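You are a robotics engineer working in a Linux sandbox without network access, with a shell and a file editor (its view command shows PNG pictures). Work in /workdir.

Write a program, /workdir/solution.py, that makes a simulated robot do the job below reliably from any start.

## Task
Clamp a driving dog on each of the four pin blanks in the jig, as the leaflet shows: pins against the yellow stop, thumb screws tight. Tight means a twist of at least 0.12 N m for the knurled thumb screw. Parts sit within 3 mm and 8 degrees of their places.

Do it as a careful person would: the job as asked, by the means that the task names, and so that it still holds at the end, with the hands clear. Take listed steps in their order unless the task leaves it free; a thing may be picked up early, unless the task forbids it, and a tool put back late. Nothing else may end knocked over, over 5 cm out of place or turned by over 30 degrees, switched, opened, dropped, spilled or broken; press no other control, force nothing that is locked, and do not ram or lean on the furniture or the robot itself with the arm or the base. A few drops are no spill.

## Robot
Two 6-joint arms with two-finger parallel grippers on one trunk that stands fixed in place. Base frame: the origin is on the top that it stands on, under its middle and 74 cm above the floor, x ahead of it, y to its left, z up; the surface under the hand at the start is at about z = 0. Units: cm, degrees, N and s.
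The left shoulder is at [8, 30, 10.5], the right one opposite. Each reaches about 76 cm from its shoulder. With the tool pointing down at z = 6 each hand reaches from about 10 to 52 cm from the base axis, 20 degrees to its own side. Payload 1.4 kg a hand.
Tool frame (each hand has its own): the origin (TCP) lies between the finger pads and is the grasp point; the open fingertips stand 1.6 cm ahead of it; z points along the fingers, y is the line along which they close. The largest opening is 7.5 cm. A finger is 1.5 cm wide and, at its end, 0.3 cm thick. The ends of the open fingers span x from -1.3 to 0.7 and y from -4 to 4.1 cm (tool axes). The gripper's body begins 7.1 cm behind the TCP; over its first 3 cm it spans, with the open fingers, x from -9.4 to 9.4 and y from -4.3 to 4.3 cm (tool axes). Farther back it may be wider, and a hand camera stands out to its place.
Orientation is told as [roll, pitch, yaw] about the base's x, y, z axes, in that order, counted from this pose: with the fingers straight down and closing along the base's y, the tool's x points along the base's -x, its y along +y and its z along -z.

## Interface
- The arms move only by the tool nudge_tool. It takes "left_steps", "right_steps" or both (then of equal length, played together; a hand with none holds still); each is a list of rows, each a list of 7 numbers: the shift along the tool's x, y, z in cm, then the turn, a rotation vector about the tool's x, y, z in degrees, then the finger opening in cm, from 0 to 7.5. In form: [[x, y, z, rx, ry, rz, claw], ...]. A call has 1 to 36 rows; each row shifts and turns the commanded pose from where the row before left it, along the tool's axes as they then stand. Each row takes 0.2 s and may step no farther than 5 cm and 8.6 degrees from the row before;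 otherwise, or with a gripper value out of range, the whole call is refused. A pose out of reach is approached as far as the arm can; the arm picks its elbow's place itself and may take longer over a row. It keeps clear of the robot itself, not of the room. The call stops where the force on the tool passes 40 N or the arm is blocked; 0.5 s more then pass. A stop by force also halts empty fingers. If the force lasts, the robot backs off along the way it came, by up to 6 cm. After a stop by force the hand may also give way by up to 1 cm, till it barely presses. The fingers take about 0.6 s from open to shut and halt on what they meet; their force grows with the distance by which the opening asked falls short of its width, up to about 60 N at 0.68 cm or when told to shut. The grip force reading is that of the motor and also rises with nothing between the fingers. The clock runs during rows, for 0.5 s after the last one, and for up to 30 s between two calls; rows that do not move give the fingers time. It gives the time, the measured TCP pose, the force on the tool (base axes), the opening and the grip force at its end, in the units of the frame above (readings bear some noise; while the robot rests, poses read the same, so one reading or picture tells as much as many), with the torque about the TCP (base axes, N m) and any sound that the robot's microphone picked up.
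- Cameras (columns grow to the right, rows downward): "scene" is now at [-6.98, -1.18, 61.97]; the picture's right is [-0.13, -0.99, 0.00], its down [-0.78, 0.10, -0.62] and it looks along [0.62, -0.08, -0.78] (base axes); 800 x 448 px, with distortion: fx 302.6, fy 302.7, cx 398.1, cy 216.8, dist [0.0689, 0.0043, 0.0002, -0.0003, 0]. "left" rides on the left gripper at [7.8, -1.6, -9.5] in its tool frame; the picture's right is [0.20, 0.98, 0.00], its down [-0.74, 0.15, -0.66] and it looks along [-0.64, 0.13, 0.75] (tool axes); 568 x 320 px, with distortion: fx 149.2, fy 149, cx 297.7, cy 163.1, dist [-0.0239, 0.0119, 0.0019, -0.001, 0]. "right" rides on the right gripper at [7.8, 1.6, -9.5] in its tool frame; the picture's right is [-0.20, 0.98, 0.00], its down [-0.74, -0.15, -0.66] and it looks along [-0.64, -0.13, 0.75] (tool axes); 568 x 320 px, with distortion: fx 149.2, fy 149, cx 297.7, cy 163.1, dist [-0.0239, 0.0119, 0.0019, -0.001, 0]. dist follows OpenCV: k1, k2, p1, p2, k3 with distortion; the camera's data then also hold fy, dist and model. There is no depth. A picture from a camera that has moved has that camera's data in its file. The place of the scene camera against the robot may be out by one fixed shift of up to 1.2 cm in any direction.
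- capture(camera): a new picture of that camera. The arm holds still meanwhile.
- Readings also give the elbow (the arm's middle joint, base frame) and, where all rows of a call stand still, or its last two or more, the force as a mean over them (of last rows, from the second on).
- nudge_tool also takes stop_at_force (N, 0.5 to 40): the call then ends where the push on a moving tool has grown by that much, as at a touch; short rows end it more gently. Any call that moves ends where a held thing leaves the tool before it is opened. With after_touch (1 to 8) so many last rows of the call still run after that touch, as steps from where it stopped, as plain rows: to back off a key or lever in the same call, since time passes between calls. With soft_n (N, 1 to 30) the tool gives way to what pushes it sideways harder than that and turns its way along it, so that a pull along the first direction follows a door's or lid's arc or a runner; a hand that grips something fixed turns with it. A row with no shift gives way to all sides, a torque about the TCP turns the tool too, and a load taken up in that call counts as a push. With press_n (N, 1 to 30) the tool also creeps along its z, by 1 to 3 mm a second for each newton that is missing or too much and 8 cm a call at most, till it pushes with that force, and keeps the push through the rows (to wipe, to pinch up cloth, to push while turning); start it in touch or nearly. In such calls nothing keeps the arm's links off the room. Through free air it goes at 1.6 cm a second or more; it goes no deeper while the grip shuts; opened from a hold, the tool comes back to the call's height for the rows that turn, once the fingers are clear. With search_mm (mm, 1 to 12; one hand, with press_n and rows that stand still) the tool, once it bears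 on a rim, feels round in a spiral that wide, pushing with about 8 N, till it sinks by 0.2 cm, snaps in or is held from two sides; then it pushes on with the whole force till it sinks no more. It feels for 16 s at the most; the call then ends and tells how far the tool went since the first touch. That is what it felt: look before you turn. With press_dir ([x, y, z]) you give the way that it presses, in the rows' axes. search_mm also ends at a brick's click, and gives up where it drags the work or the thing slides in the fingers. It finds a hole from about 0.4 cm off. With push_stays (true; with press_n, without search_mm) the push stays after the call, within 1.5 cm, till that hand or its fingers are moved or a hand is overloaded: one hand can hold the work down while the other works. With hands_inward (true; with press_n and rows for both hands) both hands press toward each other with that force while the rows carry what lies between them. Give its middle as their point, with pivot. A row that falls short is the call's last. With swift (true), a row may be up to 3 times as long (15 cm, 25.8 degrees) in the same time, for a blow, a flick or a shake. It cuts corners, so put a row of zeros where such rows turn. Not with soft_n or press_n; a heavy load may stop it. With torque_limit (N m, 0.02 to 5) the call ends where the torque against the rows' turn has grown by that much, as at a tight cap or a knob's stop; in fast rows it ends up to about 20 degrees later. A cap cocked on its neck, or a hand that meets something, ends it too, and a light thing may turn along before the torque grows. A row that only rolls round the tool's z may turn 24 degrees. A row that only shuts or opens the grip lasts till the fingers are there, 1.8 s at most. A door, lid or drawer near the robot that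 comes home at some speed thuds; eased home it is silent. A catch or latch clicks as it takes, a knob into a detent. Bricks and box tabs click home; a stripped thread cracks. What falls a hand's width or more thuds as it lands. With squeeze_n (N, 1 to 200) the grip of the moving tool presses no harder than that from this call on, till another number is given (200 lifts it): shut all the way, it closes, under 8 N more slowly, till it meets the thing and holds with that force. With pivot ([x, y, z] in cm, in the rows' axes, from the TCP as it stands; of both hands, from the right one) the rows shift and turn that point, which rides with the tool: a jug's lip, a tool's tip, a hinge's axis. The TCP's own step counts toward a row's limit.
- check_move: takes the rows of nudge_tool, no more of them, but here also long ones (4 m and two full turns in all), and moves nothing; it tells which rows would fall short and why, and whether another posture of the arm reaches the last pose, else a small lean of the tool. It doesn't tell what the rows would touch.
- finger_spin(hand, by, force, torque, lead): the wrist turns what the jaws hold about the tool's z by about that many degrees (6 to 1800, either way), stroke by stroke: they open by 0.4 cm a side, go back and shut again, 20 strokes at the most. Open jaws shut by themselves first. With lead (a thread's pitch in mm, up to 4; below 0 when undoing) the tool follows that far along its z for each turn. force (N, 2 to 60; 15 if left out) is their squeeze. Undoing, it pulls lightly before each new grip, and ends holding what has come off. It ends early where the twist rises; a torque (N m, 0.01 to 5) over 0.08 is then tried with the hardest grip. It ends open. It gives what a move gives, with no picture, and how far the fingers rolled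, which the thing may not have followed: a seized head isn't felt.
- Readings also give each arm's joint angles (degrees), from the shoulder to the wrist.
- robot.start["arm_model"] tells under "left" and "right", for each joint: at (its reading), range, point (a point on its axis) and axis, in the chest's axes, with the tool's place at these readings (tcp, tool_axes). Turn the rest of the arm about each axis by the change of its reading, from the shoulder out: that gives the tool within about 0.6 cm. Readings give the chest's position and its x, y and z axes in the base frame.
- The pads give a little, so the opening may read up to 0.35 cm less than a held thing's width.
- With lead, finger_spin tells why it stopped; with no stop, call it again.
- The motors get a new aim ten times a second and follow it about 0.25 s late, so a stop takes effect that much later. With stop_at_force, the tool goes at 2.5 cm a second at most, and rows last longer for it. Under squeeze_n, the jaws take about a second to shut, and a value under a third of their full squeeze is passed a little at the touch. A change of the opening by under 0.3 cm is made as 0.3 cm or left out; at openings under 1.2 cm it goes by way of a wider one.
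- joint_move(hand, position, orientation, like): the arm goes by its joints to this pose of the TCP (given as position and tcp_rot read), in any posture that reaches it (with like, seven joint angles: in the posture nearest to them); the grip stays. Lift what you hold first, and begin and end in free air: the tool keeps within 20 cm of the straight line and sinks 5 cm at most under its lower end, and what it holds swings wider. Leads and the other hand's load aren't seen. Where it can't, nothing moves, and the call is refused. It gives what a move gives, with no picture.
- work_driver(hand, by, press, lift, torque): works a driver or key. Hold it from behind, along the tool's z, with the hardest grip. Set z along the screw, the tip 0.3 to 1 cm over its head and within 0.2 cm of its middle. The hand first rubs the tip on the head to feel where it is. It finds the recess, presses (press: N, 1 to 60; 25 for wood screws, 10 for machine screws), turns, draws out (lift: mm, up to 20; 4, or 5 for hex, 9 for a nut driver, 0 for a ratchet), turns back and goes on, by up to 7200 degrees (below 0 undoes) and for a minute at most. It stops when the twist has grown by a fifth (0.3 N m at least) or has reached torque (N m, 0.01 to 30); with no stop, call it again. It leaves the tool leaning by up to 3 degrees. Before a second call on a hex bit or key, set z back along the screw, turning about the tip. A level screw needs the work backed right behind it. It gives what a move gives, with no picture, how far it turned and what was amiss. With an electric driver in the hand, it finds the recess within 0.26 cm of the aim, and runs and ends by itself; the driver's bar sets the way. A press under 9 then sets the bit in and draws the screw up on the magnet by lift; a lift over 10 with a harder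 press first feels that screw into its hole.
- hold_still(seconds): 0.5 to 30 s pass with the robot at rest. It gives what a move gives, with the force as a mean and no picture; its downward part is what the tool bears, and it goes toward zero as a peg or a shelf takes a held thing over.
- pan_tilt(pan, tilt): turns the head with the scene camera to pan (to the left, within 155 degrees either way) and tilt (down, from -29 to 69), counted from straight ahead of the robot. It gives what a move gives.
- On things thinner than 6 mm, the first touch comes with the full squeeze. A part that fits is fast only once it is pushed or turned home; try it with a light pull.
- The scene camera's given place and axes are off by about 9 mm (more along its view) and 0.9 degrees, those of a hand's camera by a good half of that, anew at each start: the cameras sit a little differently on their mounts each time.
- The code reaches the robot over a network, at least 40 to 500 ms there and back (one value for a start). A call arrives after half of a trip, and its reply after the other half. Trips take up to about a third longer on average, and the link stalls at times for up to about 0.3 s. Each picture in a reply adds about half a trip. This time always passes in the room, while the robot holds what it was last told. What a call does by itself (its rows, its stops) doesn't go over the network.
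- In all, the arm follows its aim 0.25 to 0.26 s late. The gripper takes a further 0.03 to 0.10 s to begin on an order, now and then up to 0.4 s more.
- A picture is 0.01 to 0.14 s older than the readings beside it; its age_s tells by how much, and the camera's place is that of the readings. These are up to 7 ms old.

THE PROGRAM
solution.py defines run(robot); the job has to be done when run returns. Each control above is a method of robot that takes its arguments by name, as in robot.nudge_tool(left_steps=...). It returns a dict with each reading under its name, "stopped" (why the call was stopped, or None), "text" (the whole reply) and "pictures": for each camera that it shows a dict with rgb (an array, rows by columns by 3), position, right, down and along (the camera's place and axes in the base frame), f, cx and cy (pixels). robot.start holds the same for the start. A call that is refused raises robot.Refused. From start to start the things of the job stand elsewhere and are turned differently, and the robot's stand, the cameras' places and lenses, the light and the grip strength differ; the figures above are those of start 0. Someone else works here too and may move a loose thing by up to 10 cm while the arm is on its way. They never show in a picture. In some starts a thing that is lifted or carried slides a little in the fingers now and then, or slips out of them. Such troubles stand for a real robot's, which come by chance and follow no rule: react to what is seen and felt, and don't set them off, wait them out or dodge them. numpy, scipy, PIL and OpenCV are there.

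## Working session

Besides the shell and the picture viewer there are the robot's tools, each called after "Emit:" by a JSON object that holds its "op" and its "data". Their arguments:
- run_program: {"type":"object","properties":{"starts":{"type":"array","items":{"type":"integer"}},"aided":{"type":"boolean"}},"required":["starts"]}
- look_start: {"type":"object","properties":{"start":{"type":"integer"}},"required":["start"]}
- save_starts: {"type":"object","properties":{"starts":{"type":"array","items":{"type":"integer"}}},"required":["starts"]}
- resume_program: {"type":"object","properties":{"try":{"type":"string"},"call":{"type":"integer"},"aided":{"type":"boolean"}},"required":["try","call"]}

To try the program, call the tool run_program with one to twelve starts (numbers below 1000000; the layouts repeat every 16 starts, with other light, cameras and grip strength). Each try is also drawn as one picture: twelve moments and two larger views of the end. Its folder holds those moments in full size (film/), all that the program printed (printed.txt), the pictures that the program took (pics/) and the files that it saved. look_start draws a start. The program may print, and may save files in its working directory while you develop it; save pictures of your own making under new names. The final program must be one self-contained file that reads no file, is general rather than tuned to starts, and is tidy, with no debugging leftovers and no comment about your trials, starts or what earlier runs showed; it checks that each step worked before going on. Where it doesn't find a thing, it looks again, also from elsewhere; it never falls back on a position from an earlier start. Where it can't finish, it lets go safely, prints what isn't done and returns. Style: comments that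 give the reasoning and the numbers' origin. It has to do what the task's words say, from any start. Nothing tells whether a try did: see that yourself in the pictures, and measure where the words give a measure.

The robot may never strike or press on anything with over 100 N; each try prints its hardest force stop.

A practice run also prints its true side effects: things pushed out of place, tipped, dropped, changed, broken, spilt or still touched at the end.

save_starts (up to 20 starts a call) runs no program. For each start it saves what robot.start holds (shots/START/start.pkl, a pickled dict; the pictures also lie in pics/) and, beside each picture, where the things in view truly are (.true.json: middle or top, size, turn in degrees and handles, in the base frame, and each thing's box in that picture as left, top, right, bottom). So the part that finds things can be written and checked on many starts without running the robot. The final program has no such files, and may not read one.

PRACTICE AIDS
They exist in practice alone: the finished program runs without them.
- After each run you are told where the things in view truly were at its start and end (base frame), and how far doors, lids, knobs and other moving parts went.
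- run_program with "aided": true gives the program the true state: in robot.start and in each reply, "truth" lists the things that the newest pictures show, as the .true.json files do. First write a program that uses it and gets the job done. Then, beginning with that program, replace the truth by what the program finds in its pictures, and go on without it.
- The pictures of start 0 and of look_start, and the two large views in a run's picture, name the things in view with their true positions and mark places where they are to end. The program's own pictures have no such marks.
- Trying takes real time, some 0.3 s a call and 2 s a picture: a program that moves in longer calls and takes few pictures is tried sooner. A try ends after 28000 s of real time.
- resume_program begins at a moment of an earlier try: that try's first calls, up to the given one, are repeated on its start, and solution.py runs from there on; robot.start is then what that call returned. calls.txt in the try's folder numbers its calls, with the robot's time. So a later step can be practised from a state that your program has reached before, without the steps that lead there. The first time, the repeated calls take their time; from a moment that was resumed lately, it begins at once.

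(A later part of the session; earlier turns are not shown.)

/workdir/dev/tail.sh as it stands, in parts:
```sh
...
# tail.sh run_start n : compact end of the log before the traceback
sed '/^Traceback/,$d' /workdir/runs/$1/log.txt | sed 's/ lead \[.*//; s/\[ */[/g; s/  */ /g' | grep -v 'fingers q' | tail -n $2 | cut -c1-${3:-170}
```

Emit:
{"op": "run_program", "data": {"starts": [336,338,339,340,341,342,344,345,347,350], "aided": true}}

```text
start 336: the program ran to its end; ended at 1055 s after 282 calls; force stops 0; side effects: dog bolt on the floor; picture: runs/037_start336/film.png
truly, at the start (base frame, cm): tailed driving dog middle [20.6, -3.4, 3.7], turned -176.0 degrees; plain pin blank middle [79.5, 10.1, 2.6], turned -148.0 degrees; tailed driving dog middle [14.2, -3.9, 3.7], turned -176.0 degrees; plain pin blank middle [76.0, 7.8, 2.6], turned -148.0 degrees; tailed driving dog middle [21.0, -9.8, 3.7], turned -176.0 degrees; plain pin blank middle [72.4, 5.6, 2.6], turned -148.0 degrees; tailed driving dog middle [14.6, -10.3, 3.7], turned -176.0 degrees; plain pin blank middle [68.9, 3.3, 2.6], turned -148.0 degrees; knurled thumb screw middle [27.3, 15.3, 1.8], turned 152.0 degrees; knurled thumb screw middle [22.7, 17.7, 1.8], turned 152.0 degrees; knurled thumb screw middle [24.9, 10.7, 1.8], turned 152.0 degrees; knurled thumb screw middle [20.3, 13.1, 1.8], turned 152.0 degrees; screw block middle [23.8, 14.2, 0.9], turned 152.0 degrees; leaflet middle [64.5, -29.4, 13.3], turned -159.0 degrees; dog block middle [17.6, -6.8, 1.4], turned -176.0 degrees; pin rest middle [74.2, 6.7, 1.4], turned -148.0 degrees
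truly, at the end (base frame, cm): tailed driving dog middle [46.5, -5.4, 4.3], turned 180.0 degrees; plain pin blank middle [79.5, 10.1, 2.6], turned -148.0 degrees; tailed driving dog middle [14.2, -3.9, 3.7], turned -176.0 degrees; plain pin blank middle [76.0, 7.8, 2.6], turned -148.0 degrees; tailed driving dog middle [37.7, -5.8, 5.4], turned -109.0 degrees; plain pin blank middle [72.4, 5.6, 2.6], turned -148.0 degrees; tailed driving dog middle [14.6, -10.3, 3.7], turned -176.0 degrees; plain pin blank middle [46.5, 0.0, 5.6], turned 180.0 degrees; knurled thumb screw middle [27.3, 15.3, 1.8], turned 152.0 degrees; knurled thumb screw middle [22.7, 17.7, 1.8], turned 152.0 degrees; knurled thumb screw middle [20.3, 13.1, 1.8], turned 152.0 degrees; screw block middle [23.8, 14.2, 0.9], turned 152.0 degrees; dog block middle [17.6, -6.9, 1.4], turned -176.0 degrees; leaflet middle [64.5, -29.4, 13.3], turned -159.0 degrees
dog 273 s: the dog is not where the fingers shut, to 0.0 | the dog lies where no hand gets at it | GAVE UP | ok
pin 129 s: ok
screw 311 s: left arm: stopped in row 10 (left hand): the  | the screw that was lost is not found | the screw lies where no hand gets at it | GAVE UP
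calls 282 views 88 real 2726 cpu 720

start 338: the program ran to its end; ended at 946 s after 326 calls; force stops 0; side effects: dog bolt on the floor; picture: runs/037_start338/film.png
truly, at the start (base frame, cm): tailed driving dog middle [16.3, -5.4, 3.7], turned -170.0 degrees; plain pin blank middle [79.9, 6.8, 2.6], turned -149.0 degrees; tailed driving dog middle [10.0, -6.5, 3.7], turned -170.0 degrees; plain pin blank middle [76.3, 4.6, 2.6], turned -149.0 degrees; tailed driving dog middle [17.3, -11.7, 3.7], turned -170.0 degrees; plain pin blank middle [72.7, 2.4, 2.6], turned -149.0 degrees; tailed driving dog middle [11.0, -12.8, 3.7], turned -170.0 degrees; plain pin blank middle [69.2, 0.2, 2.6], turned -149.0 degrees; knurled thumb screw middle [31.7, 19.3, 1.8], turned -163.0 degrees; knurled thumb screw middle [26.7, 17.7, 1.8], turned -163.0 degrees; knurled thumb screw middle [33.2, 14.3, 1.8], turned -163.0 degrees; knurled thumb screw middle [28.3, 12.8, 1.8], turned -163.0 degrees; screw block middle [30.0, 16.0, 0.9], turned -163.0 degrees; dog block middle [13.6, -9.1, 1.4], turned -170.0 degrees; pin rest middle [74.5, 3.5, 1.4], turned -149.0 degrees
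truly, at the end (base frame, cm): tailed driving dog middle [53.5, -5.4, 4.3], turned -180.0 degrees; plain pin blank middle [80.4, 7.0, 2.6], turned -149.0 degrees; tailed driving dog middle [10.0, -6.5, 3.7], turned -170.0 degrees; plain pin blank middle [76.8, 4.8, 2.6], turned -149.0 degrees; tailed driving dog middle [17.3, -11.7, 3.7], turned -150.0 degrees; plain pin blank middle [73.2, 2.7, 2.6], turned -149.0 degrees; tailed driving dog middle [11.0, -12.8, 3.7], turned -170.0 degrees; plain pin blank middle [53.5, 0.0, 5.6], turned 0.0 degrees; knurled thumb screw middle [31.7, 19.3, 1.8], turned -163.0 degrees; knurled thumb screw middle [26.7, 17.7, 1.8], turned -163.0 degrees; knurled thumb screw middle [33.2, 14.3, 1.8], turned -163.0 degrees; dog block middle [13.6, -9.1, 1.4], turned -170.0 degrees; screw block middle [30.0, 16.0, 0.9], turned -163.0 degrees
dog 110 s: ok
pin 122 s: ok
screw 375 s: left arm: stopped in row 5 (left hand): the h | the screw is not where the fingers shut, to 0 | the screw lies where no hand gets at it | GAVE UP
calls 326 views 96 real 2560 cpu 614

start 339: the program ran to its end; ended at 1074 s after 371 calls; force stops 0; side effects: none; picture: runs/037_start339/film.png
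truly, at the start (base frame, cm): tailed driving dog middle [23.4, -60.8, 3.7], turned -73.0 degrees; plain pin blank middle [22.0, -0.7, 2.6], turned -97.0 degrees; tailed driving dog middle [25.3, -66.9, 3.7], turned -73.0 degrees; plain pin blank middle [21.4, -4.8, 2.6], turned -97.0 degrees; tailed driving dog middle [29.5, -58.9, 3.7], turned -73.0 degrees; plain pin blank middle [20.9, -9.0, 2.6], turned -97.0 degrees; tailed driving dog middle [31.4, -65.0, 3.7], turned -73.0 degrees; plain pin blank middle [20.4, -13.2, 2.6], turned -97.0 degrees; knurled thumb screw middle [2.2, -53.4, 1.8], turned -99.0 degrees; knurled thumb screw middle [1.4, -58.5, 1.8], turned -99.0 degrees; knurled thumb screw middle [7.3, -54.2, 1.8], turned -99.0 degrees; knurled thumb screw middle [6.5, -59.3, 1.8], turned -99.0 degrees; leaflet middle [49.2, -47.6, 13.3], turned -92.0 degrees; brown crate middle [57.0, 15.5, 5.2], turned -87.0 degrees; pin rest middle [21.2, -6.9, 1.4], turned -97.0 degrees; dog block middle [27.4, -62.9, 1.4], turned -73.0 degrees
truly, at the end (base frame, cm): tailed driving dog middle [12.4, 7.5, 0.7], turned -136.0 degrees; plain pin blank middle [22.0, -0.7, 2.6], turned -97.0 degrees; tailed driving dog middle [25.3, -66.8, 3.7], turned -59.0 degrees; plain pin blank middle [21.4, -4.8, 2.6], turned -97.0 degrees; tailed driving dog middle [25.4, -47.5, 4.3], turned -90.0 degrees; plain pin blank middle [20.0, -47.5, 5.6], turned -90.0 degrees; tailed driving dog middle [31.4, -65.0, 3.7], turned -73.0 degrees; plain pin blank middle [20.4, -13.2, 2.6], turned -97.0 degrees; knurled thumb screw middle [2.2, -53.4, 1.8], turned -99.0 degrees; knurled thumb screw middle [1.4, -58.5, 1.8], turned -99.0 degrees; knurled thumb screw middle [25.4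, -47.5, 7.6], turned -57.0 degrees; knurled thumb screw middle [6.5, -59.3, 1.8], turned -99.0 degrees; dog block middle [27.4, -62.9, 1.4], turned -73.0 degrees; leaflet middle [49.2, -47.6, 13.3], turned -92.0 degrees; screw block middle [4.4, -56.4, 0.9], turned -99.0 degrees; brown crate middle [57.0, 15.5, 5.2], turned -87.0 degrees
dog 257 s: left arm: stopped in row 7 (left hand): the h | ok
pin 126 s: ok
screw 58 s: the screw has slipped out | ok
calls 371 views 120 real 2350 cpu 452

start 340: the program ran to its end; ended at 1360 s after 422 calls; force stops 0; side effects: none; picture: runs/037_start340/film.png
truly, at the start (base frame, cm): tailed driving dog middle [33.3, -41.8, 3.7], turned -67.0 degrees; plain pin blank middle [31.5, 31.6, 2.6], turned -73.0 degrees; tailed driving dog middle [35.8, -47.7, 3.7], turned -67.0 degrees; plain pin blank middle [32.8, 27.6, 2.6], turned -73.0 degrees; tailed driving dog middle [39.2, -39.4, 3.7], turned -67.0 degrees; plain pin blank middle [34.0, 23.6, 2.6], turned -73.0 degrees; tailed driving dog middle [41.7, -45.3, 3.7], turned -67.0 degrees; plain pin blank middle [35.2, 19.6, 2.6], turned -73.0 degrees; knurled thumb screw middle [19.1, -38.8, 1.8], turned -80.0 degrees; knurled thumb screw middle [20.0, -43.9, 1.8], turned -80.0 degrees; knurled thumb screw middle [24.2, -37.9, 1.8], turned -80.0 degrees; knurled thumb screw middle [25.1, -43.0, 1.8], turned -80.0 degrees; pin rest middle [33.4, 25.6, 1.4], turned -73.0 degrees; screw block middle [22.1, -40.9, 0.9], turned -80.0 degrees; dog block middle [37.5, -43.5, 1.4], turned -67.0 degrees; brown crate middle [67.0, 35.5, 5.2], turned -87.0 degrees
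truly, at the end (base frame, cm): tailed driving dog middle [18.9, 8.4, 0.7], turned 89.0 degrees; plain pin blank middle [31.5, 31.6, 2.6], turned -73.0 degrees; tailed driving dog middle [35.8, -47.7, 3.7], turned -67.0 degrees; plain pin blank middle [30.0, -27.5, 5.6], turned -90.0 degrees; tailed driving dog middle [35.4, -27.5, 4.3], turned 90.0 degrees; plain pin blank middle [34.0, 23.6, 2.6], turned -73.0 degrees; tailed driving dog middle [41.7, -45.3, 3.7], turned -67.0 degrees; plain pin blank middle [35.2, 19.5, 2.6], turned -73.0 degrees; knurled thumb screw middle [18.9, -38.9, 1.8], turned -79.0 degrees; knurled thumb screw middle [19.9, -44.0, 1.8], turned -79.0 degrees; knurled thumb screw middle [24.0, -37.9, 1.8], turned -79.0 degrees; knurled thumb screw middle [35.4, -27.5, 7.6], turned 104.0 degrees; pin rest middle [33.4, 25.6, 1.4], turned -73.0 degrees; screw block middle [22.0, -40.9, 0.9], turned -79.0 degrees; dog block middle [37.5, -43.6, 1.4], turned -67.0 degrees; brown crate middle [67.0, 35.5, 5.2], turned -87.0 degrees
dog 275 s: the dog is not where the fingers shut, to 0.0 | ok
pin 121 s: ok
screw 130 s: ok
calls 422 views 126 real 2608 cpu 533

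start 341: the program ran to its end; ended at 921 s after 315 calls; force stops 0; side effects: none; picture: runs/037_start341/film.png
truly, at the start (base frame, cm): tailed driving dog middle [33.0, -37.4, 3.7], turned -95.0 degrees; plain pin blank middle [33.8, 30.2, 2.6], turned -82.0 degrees; tailed driving dog middle [32.5, -43.8, 3.7], turned -95.0 degrees; plain pin blank middle [34.4, 26.0, 2.6], turned -82.0 degrees; tailed driving dog middle [39.4, -38.0, 3.7], turned -95.0 degrees; plain pin blank middle [34.9, 21.8, 2.6], turned -82.0 degrees; tailed driving dog middle [38.9, -44.3, 3.7], turned -95.0 degrees; plain pin blank middle [35.5, 17.7, 2.6], turned -82.0 degrees; knurled thumb screw middle [18.5, -41.2, 1.8], turned -73.0 degrees; knurled thumb screw middle [20.0, -46.2, 1.8], turned -73.0 degrees; knurled thumb screw middle [23.5, -39.8, 1.8], turned -73.0 degrees; knurled thumb screw middle [25.0, -44.7, 1.8], turned -73.0 degrees; pin rest middle [34.7, 23.9, 1.4], turned -82.0 degrees; screw block middle [21.8, -43.0, 0.9], turned -73.0 degrees; dog block middle [36.0, -40.9, 1.4], turned -95.0 degrees; brown crate middle [67.0, 35.5, 5.2], turned -87.0 degrees
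truly, at the end (base frame, cm): tailed driving dog middle [35.4, -20.5, 4.3], turned -89.0 degrees; plain pin blank middle [33.8, 30.2, 2.6], turned -82.0 degrees; tailed driving dog middle [32.5, -43.8, 3.7], turned -95.0 degrees; plain pin blank middle [30.0, -20.5, 5.6], turned 90.0 degrees; tailed driving dog middle [39.4, -38.0, 3.7], turned -95.0 degrees; plain pin blank middle [34.9, 21.8, 2.6], turned -82.0 degrees; tailed driving dog middle [38.9, -44.3, 3.7], turned -95.0 degrees; plain pin blank middle [35.5, 17.7, 2.6], turned -82.0 degrees; knurled thumb screw middle [18.5, -41.3, 1.8], turned -74.0 degrees; knurled thumb screw middle [20.0, -46.2, 1.8], turned -74.0 degrees; knurled thumb screw middle [23.5, -39.8, 1.8], turned -74.0 degrees; knurled thumb screw middle [35.4, -20.5, 7.6], turned -46.0 degrees; screw block middle [21.8, -43.0, 0.9], turned -74.0 degrees; dog block middle [36.0, -40.9, 1.4], turned -95.0 degrees; pin rest middle [34.7, 23.9, 1.4], turned -82.0 degrees
dog 117 s: ok
pin 125 s: ok
screw 68 s: ok
calls 315 views 92 real 1833 cpu 317

start 342: the program ran to its end; ended at 1412 s after 541 calls; force stops 0; side effects: none; picture: runs/037_start342/film.png
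truly, at the start (base frame, cm): tailed driving dog middle [35.5, -58.8, 3.7], turned -89.0 degrees; plain pin blank middle [36.9, -3.7, 2.6], turned -115.0 degrees; tailed driving dog middle [35.6, -65.2, 3.7], turned -89.0 degrees; plain pin blank middle [35.1, -7.5, 2.6], turned -115.0 degrees; tailed driving dog middle [41.9, -58.7, 3.7], turned -89.0 degrees; plain pin blank middle [33.3, -11.3, 2.6], turned -115.0 degrees; tailed driving dog middle [42.0, -65.1, 3.7], turned -89.0 degrees; plain pin blank middle [31.6, -15.1, 2.6], turned -115.0 degrees; knurled thumb screw middle [22.6, -59.5, 1.8], turned -77.0 degrees; knurled thumb screw middle [23.7, -64.6, 1.8], turned -77.0 degrees; knurled thumb screw middle [27.6, -58.4, 1.8], turned -77.0 degrees; knurled thumb screw middle [28.8, -63.4, 1.8], turned -77.0 degrees; leaflet middle [57.2, -32.0, 13.3], turned -87.0 degrees; pin rest middle [34.2, -9.4, 1.4], turned -115.0 degrees; brown crate middle [67.0, 15.5, 5.2], turned -87.0 degrees; dog block middle [38.8, -62.0, 1.4], turned -89.0 degrees
truly, at the end (base frame, cm): tailed driving dog middle [35.4, -47.5, 4.3], turned -91.0 degrees; plain pin blank middle [36.9, -3.7, 2.6], turned -115.0 degrees; plain pin blank middle [35.1, -7.5, 2.6], turned -115.0 degrees; plain pin blank middle [33.3, -11.3, 2.6], turned -115.0 degrees; plain pin blank middle [30.0, -47.5, 5.6], turned 90.0 degrees; knurled thumb screw middle [23.7, -64.5, 1.8], turned -77.0 degrees; knurled thumb screw middle [27.6, -58.4, 1.8], turned -78.0 degrees; knurled thumb screw middle [28.8, -63.4, 1.8], turned -77.0 degrees; pin rest middle [34.2, -9.4, 1.4], turned -115.0 degrees; brown crate middle [67.0, 15.5, 5.2], turned -87.0 degrees
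dog 294 s: the fingers do not get round the dog | the dog is not where the fingers shut, to 0.0 | ok
pin 119 s: ok
screw 76 s: ok
calls 541 views 168 real 2622 cpu 499

start 344: the program ran to its end; ended at 1509 s after 487 calls; force stops 0; side effects: none; picture: runs/037_start344/film.png
truly, at the start (base frame, cm): tailed driving dog middle [34.5, -42.9, 3.7], turned -77.0 degrees; plain pin blank middle [29.1, 32.0, 2.6], turned -117.0 degrees; tailed driving dog middle [35.9, -49.2, 3.7], turned -77.0 degrees; plain pin blank middle [27.2, 28.2, 2.6], turned -117.0 degrees; tailed driving dog middle [40.7, -41.5, 3.7], turned -77.0 degrees; plain pin blank middle [25.3, 24.5, 2.6], turned -117.0 degrees; tailed driving dog middle [42.1, -47.7, 3.7], turned -77.0 degrees; plain pin blank middle [23.3, 20.8, 2.6], turned -117.0 degrees; knurled thumb screw middle [15.2, -37.0, 1.8], turned -92.0 degrees; knurled thumb screw middle [15.0, -42.2, 1.8], turned -92.0 degrees; knurled thumb screw middle [20.4, -37.3, 1.8], turned -92.0 degrees; knurled thumb screw middle [20.2, -42.4, 1.8], turned -92.0 degrees; pin rest middle [26.2, 26.4, 1.4], turned -117.0 degrees; screw block middle [17.7, -39.7, 0.9], turned -92.0 degrees; dog block middle [38.3, -45.3, 1.4], turned -77.0 degrees; brown crate middle [67.0, 35.5, 5.2], turned -87.0 degrees
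truly, at the end (base frame, cm): tailed driving dog middle [35.4, -6.5, 4.3], turned -89.0 degrees; plain pin blank middle [29.9, 33.7, 2.6], turned -116.0 degrees; tailed driving dog middle [35.9, -49.2, 3.7], turned -77.0 degrees; plain pin blank middle [30.0, -6.5, 5.6], turned -90.0 degrees; tailed driving dog middle [40.7, -41.5, 3.7], turned -77.0 degrees; plain pin blank middle [29.4, 26.9, 2.6], turned 65.0 degrees; tailed driving dog middle [42.1, -47.7, 3.7], turned -77.0 degrees; plain pin blank middle [24.4, 22.3, 2.6], turned -117.0 degrees; knurled thumb screw middle [15.2, -37.0, 1.8], turned -93.0 degrees; knurled thumb screw middle [20.4, -37.3, 1.8], turned -93.0 degrees; knurled thumb screw middle [35.4, -6.5, 7.6], turned -173.0 degrees; pin rest middle [27.1, 28.0, 1.4], turned -116.0 degrees; screw block middle [17.7, -39.7, 0.9], turned -93.0 degrees; dog block middle [38.3, -45.3, 1.4], turned -77.0 degrees; brown crate middle [67.0, 35.5, 5.2], turned -87.0 degrees
dog 290 s: dev drop | left arm: stopped in row 7 (left hand): the h | ok
pin 203 s: the fingers do not get round the pin | the pin is not where the fingers shut, to 0.0 | the pin is not where the fingers shut, to 0.0 | GAVE UP | ok
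screw 156 s: right arm: stopped in row 7 (right hand): the | ok
calls 487 views 126 real 2857 cpu 655

start 345: the program ran to its end; ended at 986 s after 308 calls; force stops 0; side effects: none; picture: runs/037_start345/film.png
truly, at the start (base frame, cm): tailed driving dog middle [35.2, -38.6, 3.7], turned -102.0 degrees; plain pin blank middle [31.8, 28.4, 2.6], turned -118.0 degrees; tailed driving dog middle [33.9, -44.9, 3.7], turned -102.0 degrees; plain pin blank middle [29.8, 24.7, 2.6], turned -118.0 degrees; tailed driving dog middle [41.5, -40.0, 3.7], turned -102.0 degrees; plain pin blank middle [27.8, 21.0, 2.6], turned -118.0 degrees; tailed driving dog middle [40.2, -46.2, 3.7], turned -102.0 degrees; plain pin blank middle [25.8, 17.3, 2.6], turned -118.0 degrees; knurled thumb screw middle [22.3, -37.4, 1.8], turned -111.0 degrees; knurled thumb screw middle [20.4, -42.3, 1.8], turned -111.0 degrees; knurled thumb screw middle [27.1, -39.3, 1.8], turned -111.0 degrees; knurled thumb screw middle [25.3, -44.2, 1.8], turned -111.0 degrees; pin rest middle [28.8, 22.8, 1.4], turned -118.0 degrees; screw block middle [23.8, -40.8, 0.9], turned -111.0 degrees; dog block middle [37.7, -42.4, 1.4], turned -102.0 degrees; brown crate middle [67.0, 35.5, 5.2], turned -87.0 degrees
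truly, at the end (base frame, cm): tailed driving dog middle [35.4, -6.5, 4.3], turned 91.0 degrees; plain pin blank middle [31.8, 28.4, 2.6], turned -118.0 degrees; tailed driving dog middle [50.7, -24.6, 1.3], turned -84.0 degrees; plain pin blank middle [29.8, 24.7, 2.6], turned -118.0 degrees; tailed driving dog middle [41.5, -40.0, 3.7], turned -102.0 degrees; plain pin blank middle [30.0, -6.5, 5.6], turned 90.0 degrees; tailed driving dog middle [40.2, -46.2, 3.7], turned -102.0 degrees; plain pin blank middle [25.8, 17.3, 2.6], turned -118.0 degrees; knurled thumb screw middle [22.3, -37.4, 1.8], turned -111.0 degrees; knurled thumb screw middle [20.4, -42.3, 1.8], turned -111.0 degrees; knurled thumb screw middle [27.1, -39.3, 1.8], turned -111.0 degrees; knurled thumb screw middle [35.4, -6.5, 7.6], turned -155.0 degrees; pin rest middle [28.8, 22.8, 1.4], turned -118.0 degrees; screw block middle [23.8, -40.8, 0.9], turned -111.0 degrees; dog block middle [37.7, -42.4, 1.4], turned -102.0 degrees
dog 258 s: the dog has slipped out | the dog lies where no hand gets at it | the dog lies where no hand gets at it | GAVE UP | ok
pin 133 s: ok
screw 67 s: ok
calls 308 views 94 real 2345 cpu 465

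start 347: the program ran to its end; ended at 855 s after 293 calls; force stops 0; side effects: none; picture: runs/037_start347/film.png
truly, at the start (base frame, cm): tailed driving dog middle [35.2, -39.7, 3.7], turned -107.0 degrees; plain pin blank middle [24.7, 33.4, 2.6], turned -67.0 degrees; tailed driving dog middle [33.3, -45.8, 3.7], turned -107.0 degrees; plain pin blank middle [26.4, 29.5, 2.6], turned -67.0 degrees; tailed driving dog middle [41.3, -41.6, 3.7], turned -107.0 degrees; plain pin blank middle [28.1, 25.6, 2.6], turned -67.0 degrees; tailed driving dog middle [39.4, -47.7, 3.7], turned -107.0 degrees; plain pin blank middle [29.7, 21.8, 2.6], turned -67.0 degrees; knurled thumb screw middle [14.2, -40.8, 1.8], turned -79.0 degrees; knurled thumb screw middle [15.2, -45.9, 1.8], turned -79.0 degrees; knurled thumb screw middle [19.3, -39.8, 1.8], turned -79.0 degrees; knurled thumb screw middle [20.3, -44.9, 1.8], turned -79.0 degrees; screw block middle [17.3, -42.9, 0.9], turned -79.0 degrees; pin rest middle [27.2, 27.6, 1.4], turned -67.0 degrees; dog block middle [37.3, -43.7, 1.4], turned -107.0 degrees; brown crate middle [67.0, 35.5, 5.2], turned -87.0 degrees
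truly, at the end (base frame, cm): tailed driving dog middle [35.3, -20.6, 5.7], turned -43.0 degrees; plain pin blank middle [24.7, 33.4, 2.6], turned -67.0 degrees; tailed driving dog middle [35.4, -27.5, 4.3], turned 91.0 degrees; plain pin blank middle [26.4, 29.5, 2.6], turned -67.0 degrees; tailed driving dog middle [41.3, -41.6, 3.7], turned -107.0 degrees; plain pin blank middle [28.1, 25.6, 2.6], turned -67.0 degrees; tailed driving dog middle [39.4, -47.7, 3.7], turned -107.0 degrees; plain pin blank middle [30.0, -27.5, 5.6], turned 90.0 degrees; knurled thumb screw middle [19.3, -39.8, 1.8], turned -79.0 degrees; knurled thumb screw middle [35.4, -27.5, 7.6], turned -20.0 degrees; pin rest middle [27.2, 27.6, 1.4], turned -67.0 degrees; screw block middle [17.3, -42.9, 0.9], turned -79.0 degrees; dog block middle [37.3, -43.7, 1.4], turned -107.0 degrees
dog 116 s: the dog lies where no hand gets at it | the dog lies where no hand gets at it | the dog lies where no hand gets at it | GAVE UP | ok
pin 110 s: ok
screw 98 s: ok
calls 293 views 91 real 1835 cpu 333

start 350: the program ran to its end; ended at 1573 s after 541 calls; force stops 0; side effects: none; picture: runs/037_start350/film.png
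truly, at the start (base frame, cm): tailed driving dog middle [15.6, -6.2, 3.7], turned -166.0 degrees; plain pin blank middle [79.7, 13.2, 2.6], turned -161.0 degrees; tailed driving dog middle [9.4, -7.8, 3.7], turned -166.0 degrees; plain pin blank middle [75.7, 11.8, 2.6], turned -161.0 degrees; tailed driving dog middle [17.1, -12.4, 3.7], turned -166.0 degrees; plain pin blank middle [71.8, 10.4, 2.6], turned -161.0 degrees; tailed driving dog middle [10.9, -14.0, 3.7], turned -166.0 degrees; plain pin blank middle [67.8, 9.0, 2.6], turned -161.0 degrees; knurled thumb screw middle [25.1, 17.9, 1.8], turned -180.0 degrees; knurled thumb screw middle [19.9, 17.9, 1.8], turned -180.0 degrees; knurled thumb screw middle [25.1, 12.7, 1.8], turned -180.0 degrees; knurled thumb screw middle [19.9, 12.7, 1.8], turned -180.0 degrees; screw block middle [22.5, 15.3, 0.9], turned -180.0 degrees; dog block middle [13.3, -10.1, 1.4], turned -166.0 degrees; pin rest middle [73.8, 11.1, 1.4], turned -161.0 degrees
truly, at the end (base frame, cm): tailed driving dog middle [15.6, -6.2, 3.7], turned -166.0 degrees; plain pin blank middle [79.6, 13.1, 2.6], turned -161.0 degrees; tailed driving dog middle [9.4, -7.8, 3.7], turned -166.0 degrees; plain pin blank middle [75.6, 11.8, 2.6], turned -161.0 degrees; tailed driving dog middle [39.5, -5.4, 4.3], turned -1.0 degrees; plain pin blank middle [71.6, 10.4, 2.6], turned -161.0 degrees; tailed driving dog middle [10.9, -14.0, 3.7], turned -166.0 degrees; plain pin blank middle [39.5, 0.0, 5.6], turned -179.0 degrees; knurled thumb screw middle [25.1, 17.9, 1.8], turned 180.0 degrees; knurled thumb screw middle [25.0, 12.7, 1.8], turned 180.0 degrees; knurled thumb screw middle [39.5, -5.4, 7.6], turned -71.0 degrees; screw block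 middle [22.5, 15.3, 0.9], turned 180.0 degrees; dog block middle [13.3, -10.1, 1.4], turned -166.0 degrees
dog 268 s: the dog is not seen where it should be | ok
pin 118 s: ok
screw 228 s: the screw that was lost is not found | ok
calls 541 views 175 real 2860 cpu 632
```

```bash
cd /workdir && for s in 339 340 342 347 336 345 344 350; do echo "== $s"; grep '^RECOVER\|^FOUND\|^HUNT\|^STOPOVER\|^PUTBACK\|^SETDOWN\|^PLAN\|^DROP\|^GAVE' runs/037_start$s/log.txt | sed 's/\[ */[/g; s/  */ /g; s/stopped in row.*measured one/LEFT/' | awk '/PLAN pin/{exit} {print}' | cut -c1-170; done
```

```text
== 339
PLAN dog 3 -> -10.5 right w=1.38 hold [-0. -0.35 1.16] z [0.04 -0.12 -0.99]
DROP dog 0.25 [25.51 -52.1 11.78]
RECOVER dev drop ['fit_next', 'fit_next', 'place', 'insert', 'br']
HUNT dog [25.51 -52.1 11.78]
FOUND dog [14.82 -62.02 0.67] tilt 91.0
STOPOVER right w 3.4 z [-0.05 -0.11 -0.99] -> table [9.65 7.84 0.69] [-0.71 0.71 0. ]
STOPOVER left w 3.4 z [0.09 -0.1 -0.99] -> table [14.03 8.81 0.69] [-0.71 0.71 0. ]
RECOVER left arm: LEFT ['fit_next', 'fit_next', 'fetch', 'errand_for', 'leave', 'lay', 'br', 'bring', 'go', 'glide', 'move', 'send']
HUNT dog [14.02 8.96 5.41]
FOUND dog [13.16 7.77 0.63] tilt 90.0
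STOPOVER left w 3.4 z [0.1 -0.09 -0.99] -> table [12.33 7.9 0.69] [0. 1. 0.]
STOPOVER left w 3.4 z [-0. -0.14 -0.99] -> table [12.68 8.12 0.69] [-0.71 0.71 0. ]
STOPOVER left w 3.4 z [0.1 -0.09 -0.99] -> table [11.08 8.53 0.69] [-0.71 0.71 0. ]
PLAN dog 2 -> -10.5 right w=1.38 hold [-0. -0.35 1.16] z [0.04 -0.12 -0.99]
== 340
PLAN dog 3 -> -10.5 right w=1.38 hold [-0. -0.2 1.2] z [0. 0. -1.]
DROP dog 0.7 [36.08 -28.84 14.41]
RECOVER dev drop ['fit_next', 'fit_next', 'place', 'insert', 'br']
HUNT dog [36.08 -28.84 14.41]
FOUND dog [28.32 -34.58 0.63] tilt 90.0
STOPOVER right w 3.4 z [0.01 0.14 -0.99] -> table [15.85 -6.45 0.69] [-0.71 0.71 0. ]
STOPOVER left w 3.4 z [0.21 -0.33 -0.92] -> table [26.25 9.18 0.69] [-0.71 0.71 0. ]
RECOVER the dog is not where the fingers shut, to 0.0 cm ['fit_next', 'fit_next', 'fetch', 'errand_for', 'take', 'clasp', 'squeeze']
HUNT dog [15.71 -6.48 0.69]
FOUND dog [17.63 2.45 0.65] tilt 90.0
STOPOVER left w 3.4 z [0.19 -0.18 -0.96] -> table [12.73 3.33 0.69] [0. 1. 0.]
STOPOVER left w 3.4 z [0. -0.25 -0.97] -> table [23.41 7.36 0.69] [-0.71 0.71 0. ]
STOPOVER left w 3.4 z [0.18 -0.18 -0.97] -> table [17.65 8.69 0.69] [-1. 0. 0.]
PLAN dog 2 -> -10.5 right w=1.38 hold [-0. -0.35 1.16] z [0.05 -0.12 -0.99]
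== 342
PLAN dog 3 -> -10.5 right w=1.38 hold [-0. -0.35 1.16] z [0.01 -0.13 -0.99]
DROP dog 0.1 [35. -51.71 13.78]
RECOVER dev drop ['fit_next', 'fit_next', 'place', 'insert', 'br']
HUNT dog [35. -51.71 13.78]
FOUND dog [38.75 -56.74 3.48] tilt 91.0
STOPOVER right w 3.4 z [0.47 -0.13 -0.87] -> table [14.98 4.21 0.69] [-0.71 0.71 0. ]
STOPOVER left w 3.4 z [0.24 -0.3 -0.92] -> table [15.96 -3.83 0.69] [0. 1. 0.]
RECOVER the fingers do not get round the dog ['fit_next', 'fit_next', 'fetch', 'errand_for', 'take', 'reach']
STOPOVER left w 3.4 z [0.24 -0.3 -0.92] -> table [14.13 -1.55 0.69] [0. 1. 0.]
RECOVER the dog is not where the fingers shut, to 0.0 cm ['fit_next', 'fit_next', 'fetch', 'errand_for', 'take', 'clasp', 'squeeze']
HUNT dog [15.25 4. 0.68]
FOUND dog [16.2 1.69 0.67] tilt 91.0
STOPOVER left w 3.4 z [0.25 -0.12 -0.96] -> table [12.67 2.88 0.69] [0. 1. 0.]
STOPOVER right w 3.4 z [-0.13 -0.23 -0.97] -> dog block [3.2 3.2 5. ] [0. 0. 1.]
PLAN dog 3 -> -10.5 right w=1.38 hold [-0. -0.35 1.16] z [-0. -0.13 -0.99]
== 347
PLAN dog 0 -> -10.5 right w=1.38 hold [-0. -0.2 1.2] z [0. 0. -1.]
DROP dog 1.0 [35.96 -27.91 12.36]
RECOVER dev drop ['fit_next', 'fit_next', 'place', 'insert', 'br']
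HUNT dog [35.96 -27.91 12.36]
FOUND dog [35.07 -21.63 5.14] tilt 109.0
RECOVER the dog lies where no hand gets at it ['fit_next', 'fit_next', 'fetch', 'errand_for', 'stopover']
RECOVER the dog lies where no hand gets at it ['fit_next', 'fit_next', 'fetch', 'errand_for', 'stopover']
RECOVER the dog lies where no hand gets at it ['fit_next', 'fit_next', 'fetch', 'errand_for', 'stopover']
GAVE UP
PLAN dog 1 -> -10.5 right w=1.38 hold [-0. -0.2 1.2] z [0. -0. -1.]
== 336
PLAN dog 1 -> 3.5 right w=1.38 hold [-0. -0.5 1.11] z [0.26 0.02 -0.97]
DROP dog 0.7 [37.63 -4.79 16.85]
RECOVER dev drop ['fit_next', 'fit_next', 'place', 'insert', 'br']
HUNT dog [37.63 -4.79 16.85]
FOUND dog [38.45 -6.15 6.09] tilt 84.0
STOPOVER left w 0.6 z [0.47 -0.12 -0.88] -> table [51.06 13.32 0.69] [1. 0. 0.]
RECOVER the dog is not where the fingers shut, to 0.0 cm ['fit_next', 'fit_next', 'fetch', 'errand_for', 'take', 'clasp', 'squeeze']
HUNT dog [38.7 -6.24 5.89]
FOUND dog [38.66 -6.03 5.72] tilt 70.0
RECOVER the dog lies where no hand gets at it ['fit_next', 'fit_next', 'fetch', 'errand_for', 'stopover']
GAVE UP
PLAN dog 0 -> 3.5 right w=1.38 hold [-0. -0.5 1.11] z [0.26 0.02 -0.97]
== 345
PLAN dog 1 -> 10.5 right w=1.38 hold [-0. -0.35 1.16] z [-0.03 -0.13 -0.99]
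DROP dog 0.7 [39.12 -17.58 15.7 ]
RECOVER dev drop ['fit_next', 'fit_next', 'place', 'insert', 'br']
HUNT dog [39.12 -17.58 15.7 ]
FOUND dog [23.9 -14.06 1. ] tilt 96.0
STOPOVER left w 0.6 z [0.36 -0.36 -0.86] -> table [15.86 -0.94 1.72] [-0.67 -0.67 0.33]
RECOVER the dog has slipped out ['fit_next', 'fit_next', 'fetch', 'errand_for', 'take', 'see_held', 'see_held']
HUNT dog [23.55 -14.04 5.05]
FOUND dog [23.75 -14.7 1.06] tilt 88.0
RECOVER the dog lies where no hand gets at it ['fit_next', 'fit_next', 'fetch', 'errand_for', 'stopover']
RECOVER the dog lies where no hand gets at it ['fit_next', 'fit_next', 'fetch', 'errand_for', 'stopover']
GAVE UP
PLAN dog 2 -> 10.5 right w=1.38 hold [-0. -0.35 1.16] z [-0.03 -0.13 -0.99]
== 344
PLAN dog 3 -> 10.5 right w=1.38 hold [-0. -0.35 1.16] z [0.03 -0.13 -0.99]
RECOVER right arm: LEFT ['fit_next', 'fit_next', 'fetch', 'take', 'lift', 'glide', 'move', 'send']
HUNT dog [34.14 -42.54 8.89]
FOUND dog [34.16 -42.92 5.27] tilt 1.0
PLAN dog 3 -> 10.5 right w=1.38 hold [0. 0.35 1.16] z [0.05 -0.13 -0.99]
DROP dog 1.0 [34.71 -6.58 14.55]
RECOVER dev drop ['fit_next', 'fit_next', 'place', 'insert', 'br']
HUNT dog [34.71 -6.58 14.55]
FOUND dog [37.13 -0.09 1.05] tilt 95.0
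STOPOVER left w 3.4 z [0.26 -0.55 -0.79] -> table [16.8 6.49 0.69] [-0.71 0.71 0. ]
RECOVER left arm: LEFT ['fit_next', 'fit_next', 'fetch', 'errand_for', 'take', 'lift', 'glide', 'move', 'send']
HUNT dog [37.23 -0.36 5.73]
FOUND dog [36.94 2.36 0.66] tilt 89.0
PLAN dog 3 -> 10.5 right w=3.4 hold [-1.39 0. 0.04] z [0.34 -0.12 -0.93]
== 350
PLAN dog 1 -> -3.5 right w=1.38 hold [-0. -0.5 1.11] z [0.25 0.06 -0.97]
DROP dog 0.1 [19.89 -10.18 11.57]
RECOVER dev drop ['fit_next', 'fit_next', 'place', 'insert', 'br']
HUNT dog [19.89 -10.18 11.57]
FOUND dog [20.03 -5.73 1.85] tilt 72.0
PLAN dog 1 -> -3.5 right w=1.38 hold [0. 0.89 0.83] z [-0.28 0.49 -0.83]
RECOVER the dog is not seen where it should be ['fit_next', 'fit_next', 'place']
HUNT dog [39.23 -5.63 5.57]
FOUND dog [37.53 -5.34 5.73] tilt 72.0
STOPOVER right w 1.38 z [0.43 0.01 -0.9 ] -> table [36.52 14.99 1.72] [0. 0.95 0.33]
PLAN dog 1 -> -3.5 left w=1.38 hold [0. 0.89 0.83] z [0.01 -0.55 -0.83]
```

```bash
cd /workdir && for f in runs/0[23]*/log.txt; do n=$(grep -c '^RECOVER.*\(left the tool\|slipped out\)' $f); m=$(grep -c '^RECOVER.*has slid' $f); p=$(grep -c '^PLAN' $f); echo -n "${f:5:3}:$(echo $f | sed 's/.*start//; s/\/.*//')[$p]"; [ $n -gt 0 ] && echo -n "OUT$n"; [ $m -gt 0 ] && echo -n "slid$m"; echo -n " "; done; echo; for s in 336 338; do echo "== $s"; grep '^RECOVER\|^FOUND\|^HUNT\|^STOPOVER\|^PUTBACK\|^SETDOWN\|^PLAN\|^DROP\|^GAVE' runs/037_start$s/log.txt | sed 's/\[ */[/g; s/  */ /g; s/stopped in row.*measured one/LEFT/' | awk '/PLAN screw/{g=1} g{print}' | cut -c1-170; done
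```

```text
020:1[7] 020:10[7] 020:11[6] 020:13[5] 020:17[5] 020:20[6] 020:21[5] 020:23[8] 020:24[8] 020:6[1] 020:8[5] 020:9[7] 022:0[1] 022:12[0] 022:14[0] 022:15[1] 022:17[1] 022:2[1] 022:3[1] 022:6[0] 022:9[1] 023:0[9] 023:15[6] 023:3[5] 023:6[9] 023:9[7] 024:15[16] 024:3[12] 024:9[12] 025:101[12] 025:102[4]OUT1 025:104[12] 025:108[12] 025:110[5] 025:111[12] 025:112[12] 025:114[12] 026:0[1] 026:1[1] 026:2[1] 026:3[1] 026:4[1] 026:5[1] 026:6[1] 026:7[1] 027:0[3] 027:1[3] 027:3[3] 027:4[3] 027:5[3] 027:7[3] 028:102[1] 029:0[1] 029:1[1] 029:14[6] 029:3[1] 029:4[1] 029:6[1] 030:200[12] 030:201[12] 030:202[13] 030:203[11] 030:204[6] 030:205[17] 030:206[12] 030:207[12] 030:208[12] 030:209[9] 030:210[12] 030:211[12] 031:201[12] 031:202[13] 031:203[12] 031:204[11] 031:205[9] 031:209[15] 031:210[13] 031:211[1]OUT1 031:212[12] 031:213[12] 031:214[12] 031:215[12] 032:204[12] 032:205[12] 032:209[12] 032:211[12] 032:216[13] 032:217[12] 032:218[14] 032:219[13] 032:220[12] 032:221[12] 032:222[12] 032:223[12] 033:223[1] 034:224[12] 034:225[12] 034:226[12] 034:227[12] 034:228[12] 034:229[13] 034:230[12] 034:231[14] 034:232[12] 034:233[12] 034:236[12] 034:239[12] 035:304[6]OUT1 035:305[7]OUT1 035:306[5] 035:307[5] 035:308[6] 035:309[7]OUT1 035:310[6] 035:311[3] 036:320[12] 036:321[14]OUT2 036:322[12] 036:323[12]slid1 036:326[12] 036:327[13] 036:328[14] 036:330[17]OUT2 036:332[12] 036:333[12] 036:334[13]OUT1 036:335[12] 037:336[6]OUT1 037:338[6]OUT1 037:339[6]OUT2 037:340[6] 037:341[6] 037:342[6] 037:344[10]OUT3 037:345[6]OUT1 037:347[6] 037:350[7] 
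== 336
PLAN screw 0 -> 3.5 right w=2.18 hold [-0.57 0. 1.12] z [0.18 0.34 -0.92]
DROP screw 0.45 [36.25 4.96 13.87]
RECOVER dev drop ['fit_next', 'fit_next', 'place', 'insert', 'br']
HUNT screw [36.25 4.96 13.87]
FOUND screw [28.98 9.67 1.11] tilt 89.0
PLAN screw 0 -> 3.5 left w=2.18 hold [0.46 1.27 -0.33] z [-0.19 -0.3 -0.93]
RECOVER left arm: LEFT ['fit_next', 'fit_next', 'place', 'insert', 'br', 'bring', 'go', 'glide', 'move', 'send']
HUNT screw [45.71 5.86 13.32]
RECOVER the screw that was lost is not found ['fit_next', 'hunt']
HUNT screw [45.71 5.86 1. ]
FOUND screw [40.03 6.56 1.03] tilt 85.0
RECOVER the screw lies where no hand gets at it ['fit_next', 'fit_next', 'fetch', 'errand_for', 'stopover']
GAVE UP
== 338
PLAN screw 0 -> 10.5 right w=2.18 hold [-0.55 -0.46 1.03] z [0.26 0.42 -0.87]
DROP screw 0.45 [42.65 6.66 12.94]
RECOVER dev drop ['fit_next', 'fit_next', 'place', 'insert', 'br']
HUNT screw [42.65 6.66 12.94]
FOUND screw [39.29 9.54 0.52] tilt 179.0
STOPOVER left w 0.6 z [0.77 -0.21 -0.6 ] -> table [18.17 9.1 1.3 ] [-0.95 0. -0.31]
RECOVER left arm: LEFT ['fit_next', 'fit_next', 'fetch', 'errand_for', 'leave', 'lay', 'br', 'bring', 'go', 'glide', 'move', 'send']
HUNT screw [39.23 5.21 19.93]
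FOUND screw [41.07 6.87 1.76] tilt 98.0
PLAN screw 0 -> 10.5 left w=2.18 hold [0. 1.19 0.58] z [-0.03 -0.39 -0.92]
RECOVER the screw is not where the fingers shut, to 0.0 cm ['fit_next', 'fit_next', 'fetch', 'take', 'clasp', 'squeeze']
HUNT screw [41.15 6.72 1.74]
FOUND screw [47.09 6.87 1.36] tilt 90.0
RECOVER the screw lies where no hand gets at it ['fit_next', 'fit_next', 'fetch', 'errand_for', 'stopover']
GAVE UP
```

```bash
cd /workdir && cat runs/036*/log.txt | grep TEXT | sed 's/[-0-9.]\+/N/g' | cut -c1-140 | sort | uniq -c | sort -rn | head -30; grep -h STROKE runs/036_start32[0-3]/log.txt | awk '{printf "%s ",$2} $2=="inf"{n++; if(n%2==0) print ""}' | cut -c1-150 | head -20
```

```text
     86    TEXT stopped in row N (right hand): the torque grew by the amount asked; the commanded pose is now the measured one
      8    TEXT right hand out of reach, approached as far as the arm can: row N (row N: the arm would meet the robot's body; short by N cm and N de
      6    TEXT stopped in row N (left hand): the torque grew by the amount asked; the commanded pose is now the measured one
      5    TEXT stopped in row N (right hand): the held thing left the tool; the commanded pose is now the measured one
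      2    TEXT right hand out of reach, approached as far as the arm can: row N (row N: the arm can't take that pose from this posture; short by N 
0.08 0.13 0.11 0.06 0.08 0.09 0.1 0.06 0.06 0.09 0.09 inf inf 
0.07 0.09 0.09 0.07 0.09 0.1 0.04 0.1 0.11 0.1 0.06 inf inf 
0.09 0.07 0.04 0.11 0.08 0.11 0.07 0.06 0.06 0.13 0.07 0.09 0.12 0.06 0.08 0.11 0.23 inf 0.07 0.01 0.03 0.09 0.09 0.13 0.1 0.1 0.04 0.11 0.04 0.1 0.08
inf 0.12 0.1 0.03 0.06 0.11 0.09 0.09 0.07 0.07 0.11 0.05 inf 
inf 0.09 0.05 0.05 0.04 0.1 0.08 0.08 0.1 0.14 0.09 0.05 inf 
inf 0.07 0.09 0.08 0.06 0.05 0.09 0.08 0.08 0.1 0.09 0.12 inf 
inf 0.1 0.04 0.1 0.11 0.07 0.07 0.1 0.05 0.07 0.11 0.09 inf 
inf 0.05 0.13 0.06 0.09 0.1 0.07 0.1 0.11 0.04 0.08 0.1 0.06 0.09 0.06 0.21 inf 
inf 0.06 0.1 0.06 0.08 0.1 0.1 0.08 0.06 0.07 0.06 0.09 0.07 0.08 0.05 0.14 0.09 0.12 0.06 0.05 0.05 0.24 inf 
0.1 0.09 0.12 0.07 0.07 0.07 0.12 0.1 0.09 0.08 0.1 0.09 0.1 0.1 0.11 0.1 0.09 0.11 0.08 0.07 0.13 0.15 inf inf 
0.08 0.02 0.06 0.04 0.1 0.05 0.02 0.08 0.08 0.11 0.04 0.12 0.02 0.04 0.06 0.1 0.03 0.07 0.03 0.06 0.06 0.07 inf inf 
0.06 0.06 0.09 0.05 0.08 0.08 0.09 0.09 0.09 0.04 0.06 inf inf 
0.01 0.07 0.04 0.1 0.1 0.04 0.04 0.05 0.09 0.09 0.07 inf inf 
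0.07 0.06 0.1 0.09 0.02 0.07 0.02 0.07 0.06 0.07 0.08 inf inf 
0.09 0.04 0.05 -0.01 0.05 0.05 0.04 0.07 0.09 0.08 0.05 inf inf 
```

```bash
cd /workdir && sed -n '/^DROP dog/,/^GAVE/p' runs/037_start345/log.txt | grep '^-- view\|^FOUND\|^HUNT\|TRUTH\|grip\|^RECOVER' | cut -c1-170 | head -50; ls runs/037_start345/*.pkl; ls dev | grep -i "hunt\|loose"
```

```text
RECOVER dev drop ['fit_next', 'fit_next', 'place', 'insert', 'br']
HUNT dog [ 39.12 -17.58  15.7 ]
-- view 8 right call 18 [ 42.21 -16.23   9.59]
   TRUTH {'centre': [50.7, -24.6, 1.3], 'size': [3.1, 1.4, 6.5], 'yaw': -84.0, 'tilt': 72, 'foot_top_z': [-1.2, 3.8]}
-- view 9 right call 20 [ 41.42 -16.98  10.15]
   TRUTH {'centre': [50.7, -24.6, 1.3], 'size': [3.1, 1.4, 6.5], 'yaw': -84.0, 'tilt': 72, 'foot_top_z': [-1.2, 3.8]}
-- view 10 right call 22 [ 28.88 -17.55   9.25]
   TRUTH {'centre': [50.7, -24.6, 1.3], 'size': [3.1, 1.4, 6.5], 'yaw': -84.0, 'tilt': 72, 'foot_top_z': [-1.2, 3.8]}
-- view 11 right call 25 [ 27.1  -16.68  11.01]
   TRUTH {'centre': [50.7, -24.6, 1.3], 'size': [3.1, 1.4, 6.5], 'yaw': -84.0, 'tilt': 72, 'foot_top_z': [-1.2, 3.8]}
-- view 12 right call 27 [ 29.68 -15.87   9.45]
   TRUTH {'centre': [50.7, -24.6, 1.3], 'size': [3.1, 1.4, 6.5], 'yaw': -84.0, 'tilt': 72, 'foot_top_z': [-1.2, 3.8]}
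-- view 13 right call 29 [ 27.14 -14.12  10.4 ]
   TRUTH {'centre': [50.7, -24.6, 1.3], 'size': [3.1, 1.4, 6.5], 'yaw': -84.0, 'tilt': 72, 'foot_top_z': [-1.2, 3.8]}
FOUND dog [ 23.9  -14.06   1.  ] tilt 96.0
-- view 14 left call 33 [ 20.81 -14.28   9.87]
   TRUTH {'centre': [50.7, -24.6, 1.3], 'size': [3.1, 1.4, 6.5], 'yaw': -84.0, 'tilt': 72, 'foot_top_z': [-1.2, 3.8]}
-- view 15 left call 35 [ 21.37 -14.68   5.56]
   TRUTH {'centre': [50.7, -24.6, 1.3], 'size': [3.1, 1.4, 6.5], 'yaw': -84.0, 'tilt': 72, 'foot_top_z': [-1.2, 3.8]}
-- view 16 left call 37 [ 22.33 -15.82   4.77]
   TRUTH {'centre': [50.7, -24.6, 1.3], 'size': [3.1, 1.4, 6.5], 'yaw': -84.0, 'tilt': 72, 'foot_top_z': [-1.2, 3.8]}
   grip 0.4
RECOVER the dog has slipped out ['fit_next', 'fit_next', 'fetch', 'errand_for', 'take', 'see_held', 'see_held']
HUNT dog [ 23.55 -14.04   5.05]
-- view 17 right call 48 [ 24.82 -21.58  10.59]
   TRUTH {'centre': [50.7, -24.6, 1.3], 'size': [3.1, 1.4, 6.5], 'yaw': -84.0, 'tilt': 72, 'foot_top_z': [-1.2, 3.8]}
-- view 18 right call 50 [ 25.21 -17.75  10.03]
   TRUTH {'centre': [50.7, -24.6, 1.3], 'size': [3.1, 1.4, 6.5], 'yaw': -84.0, 'tilt': 72, 'foot_top_z': [-1.2, 3.8]}
-- view 19 right call 52 [ 28.34 -17.39   9.59]
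   TRUTH {'centre': [50.7, -24.6, 1.3], 'size': [3.1, 1.4, 6.5], 'yaw': -84.0, 'tilt': 72, 'foot_top_z': [-1.2, 3.8]}
-- view 20 right call 55 [ 22.29 -15.65  11.69]
   TRUTH {'centre': [50.7, -24.6, 1.3], 'size': [3.1, 1.4, 6.5], 'yaw': -84.0, 'tilt': 72, 'foot_top_z': [-1.2, 3.8]}
FOUND dog [ 23.75 -14.7    1.06] tilt 88.0
RECOVER the dog lies where no hand gets at it ['fit_next', 'fit_next', 'fetch', 'errand_for', 'stopover']
RECOVER the dog lies where no hand gets at it ['fit_next', 'fit_next', 'fetch', 'errand_for', 'stopover']
runs/037_start345/dog0.pkl
runs/037_start345/dog0_1.pkl
runs/037_start345/dog0_2.pkl
runs/037_start345/dog0_3.pkl
runs/037_start345/pin0.pkl
runs/037_start345/pin0_1.pkl
runs/037_start345/rec.pkl
runs/037_start345/screw0.pkl
runs/037_start345/screw0_1.pkl
runs/037_start345/trouble112.pkl
runs/037_start345/trouble14.pkl
runs/037_start345/trouble188.pkl
runs/037_start345/trouble43.pkl
runs/037_start345/trouble55.pkl
```

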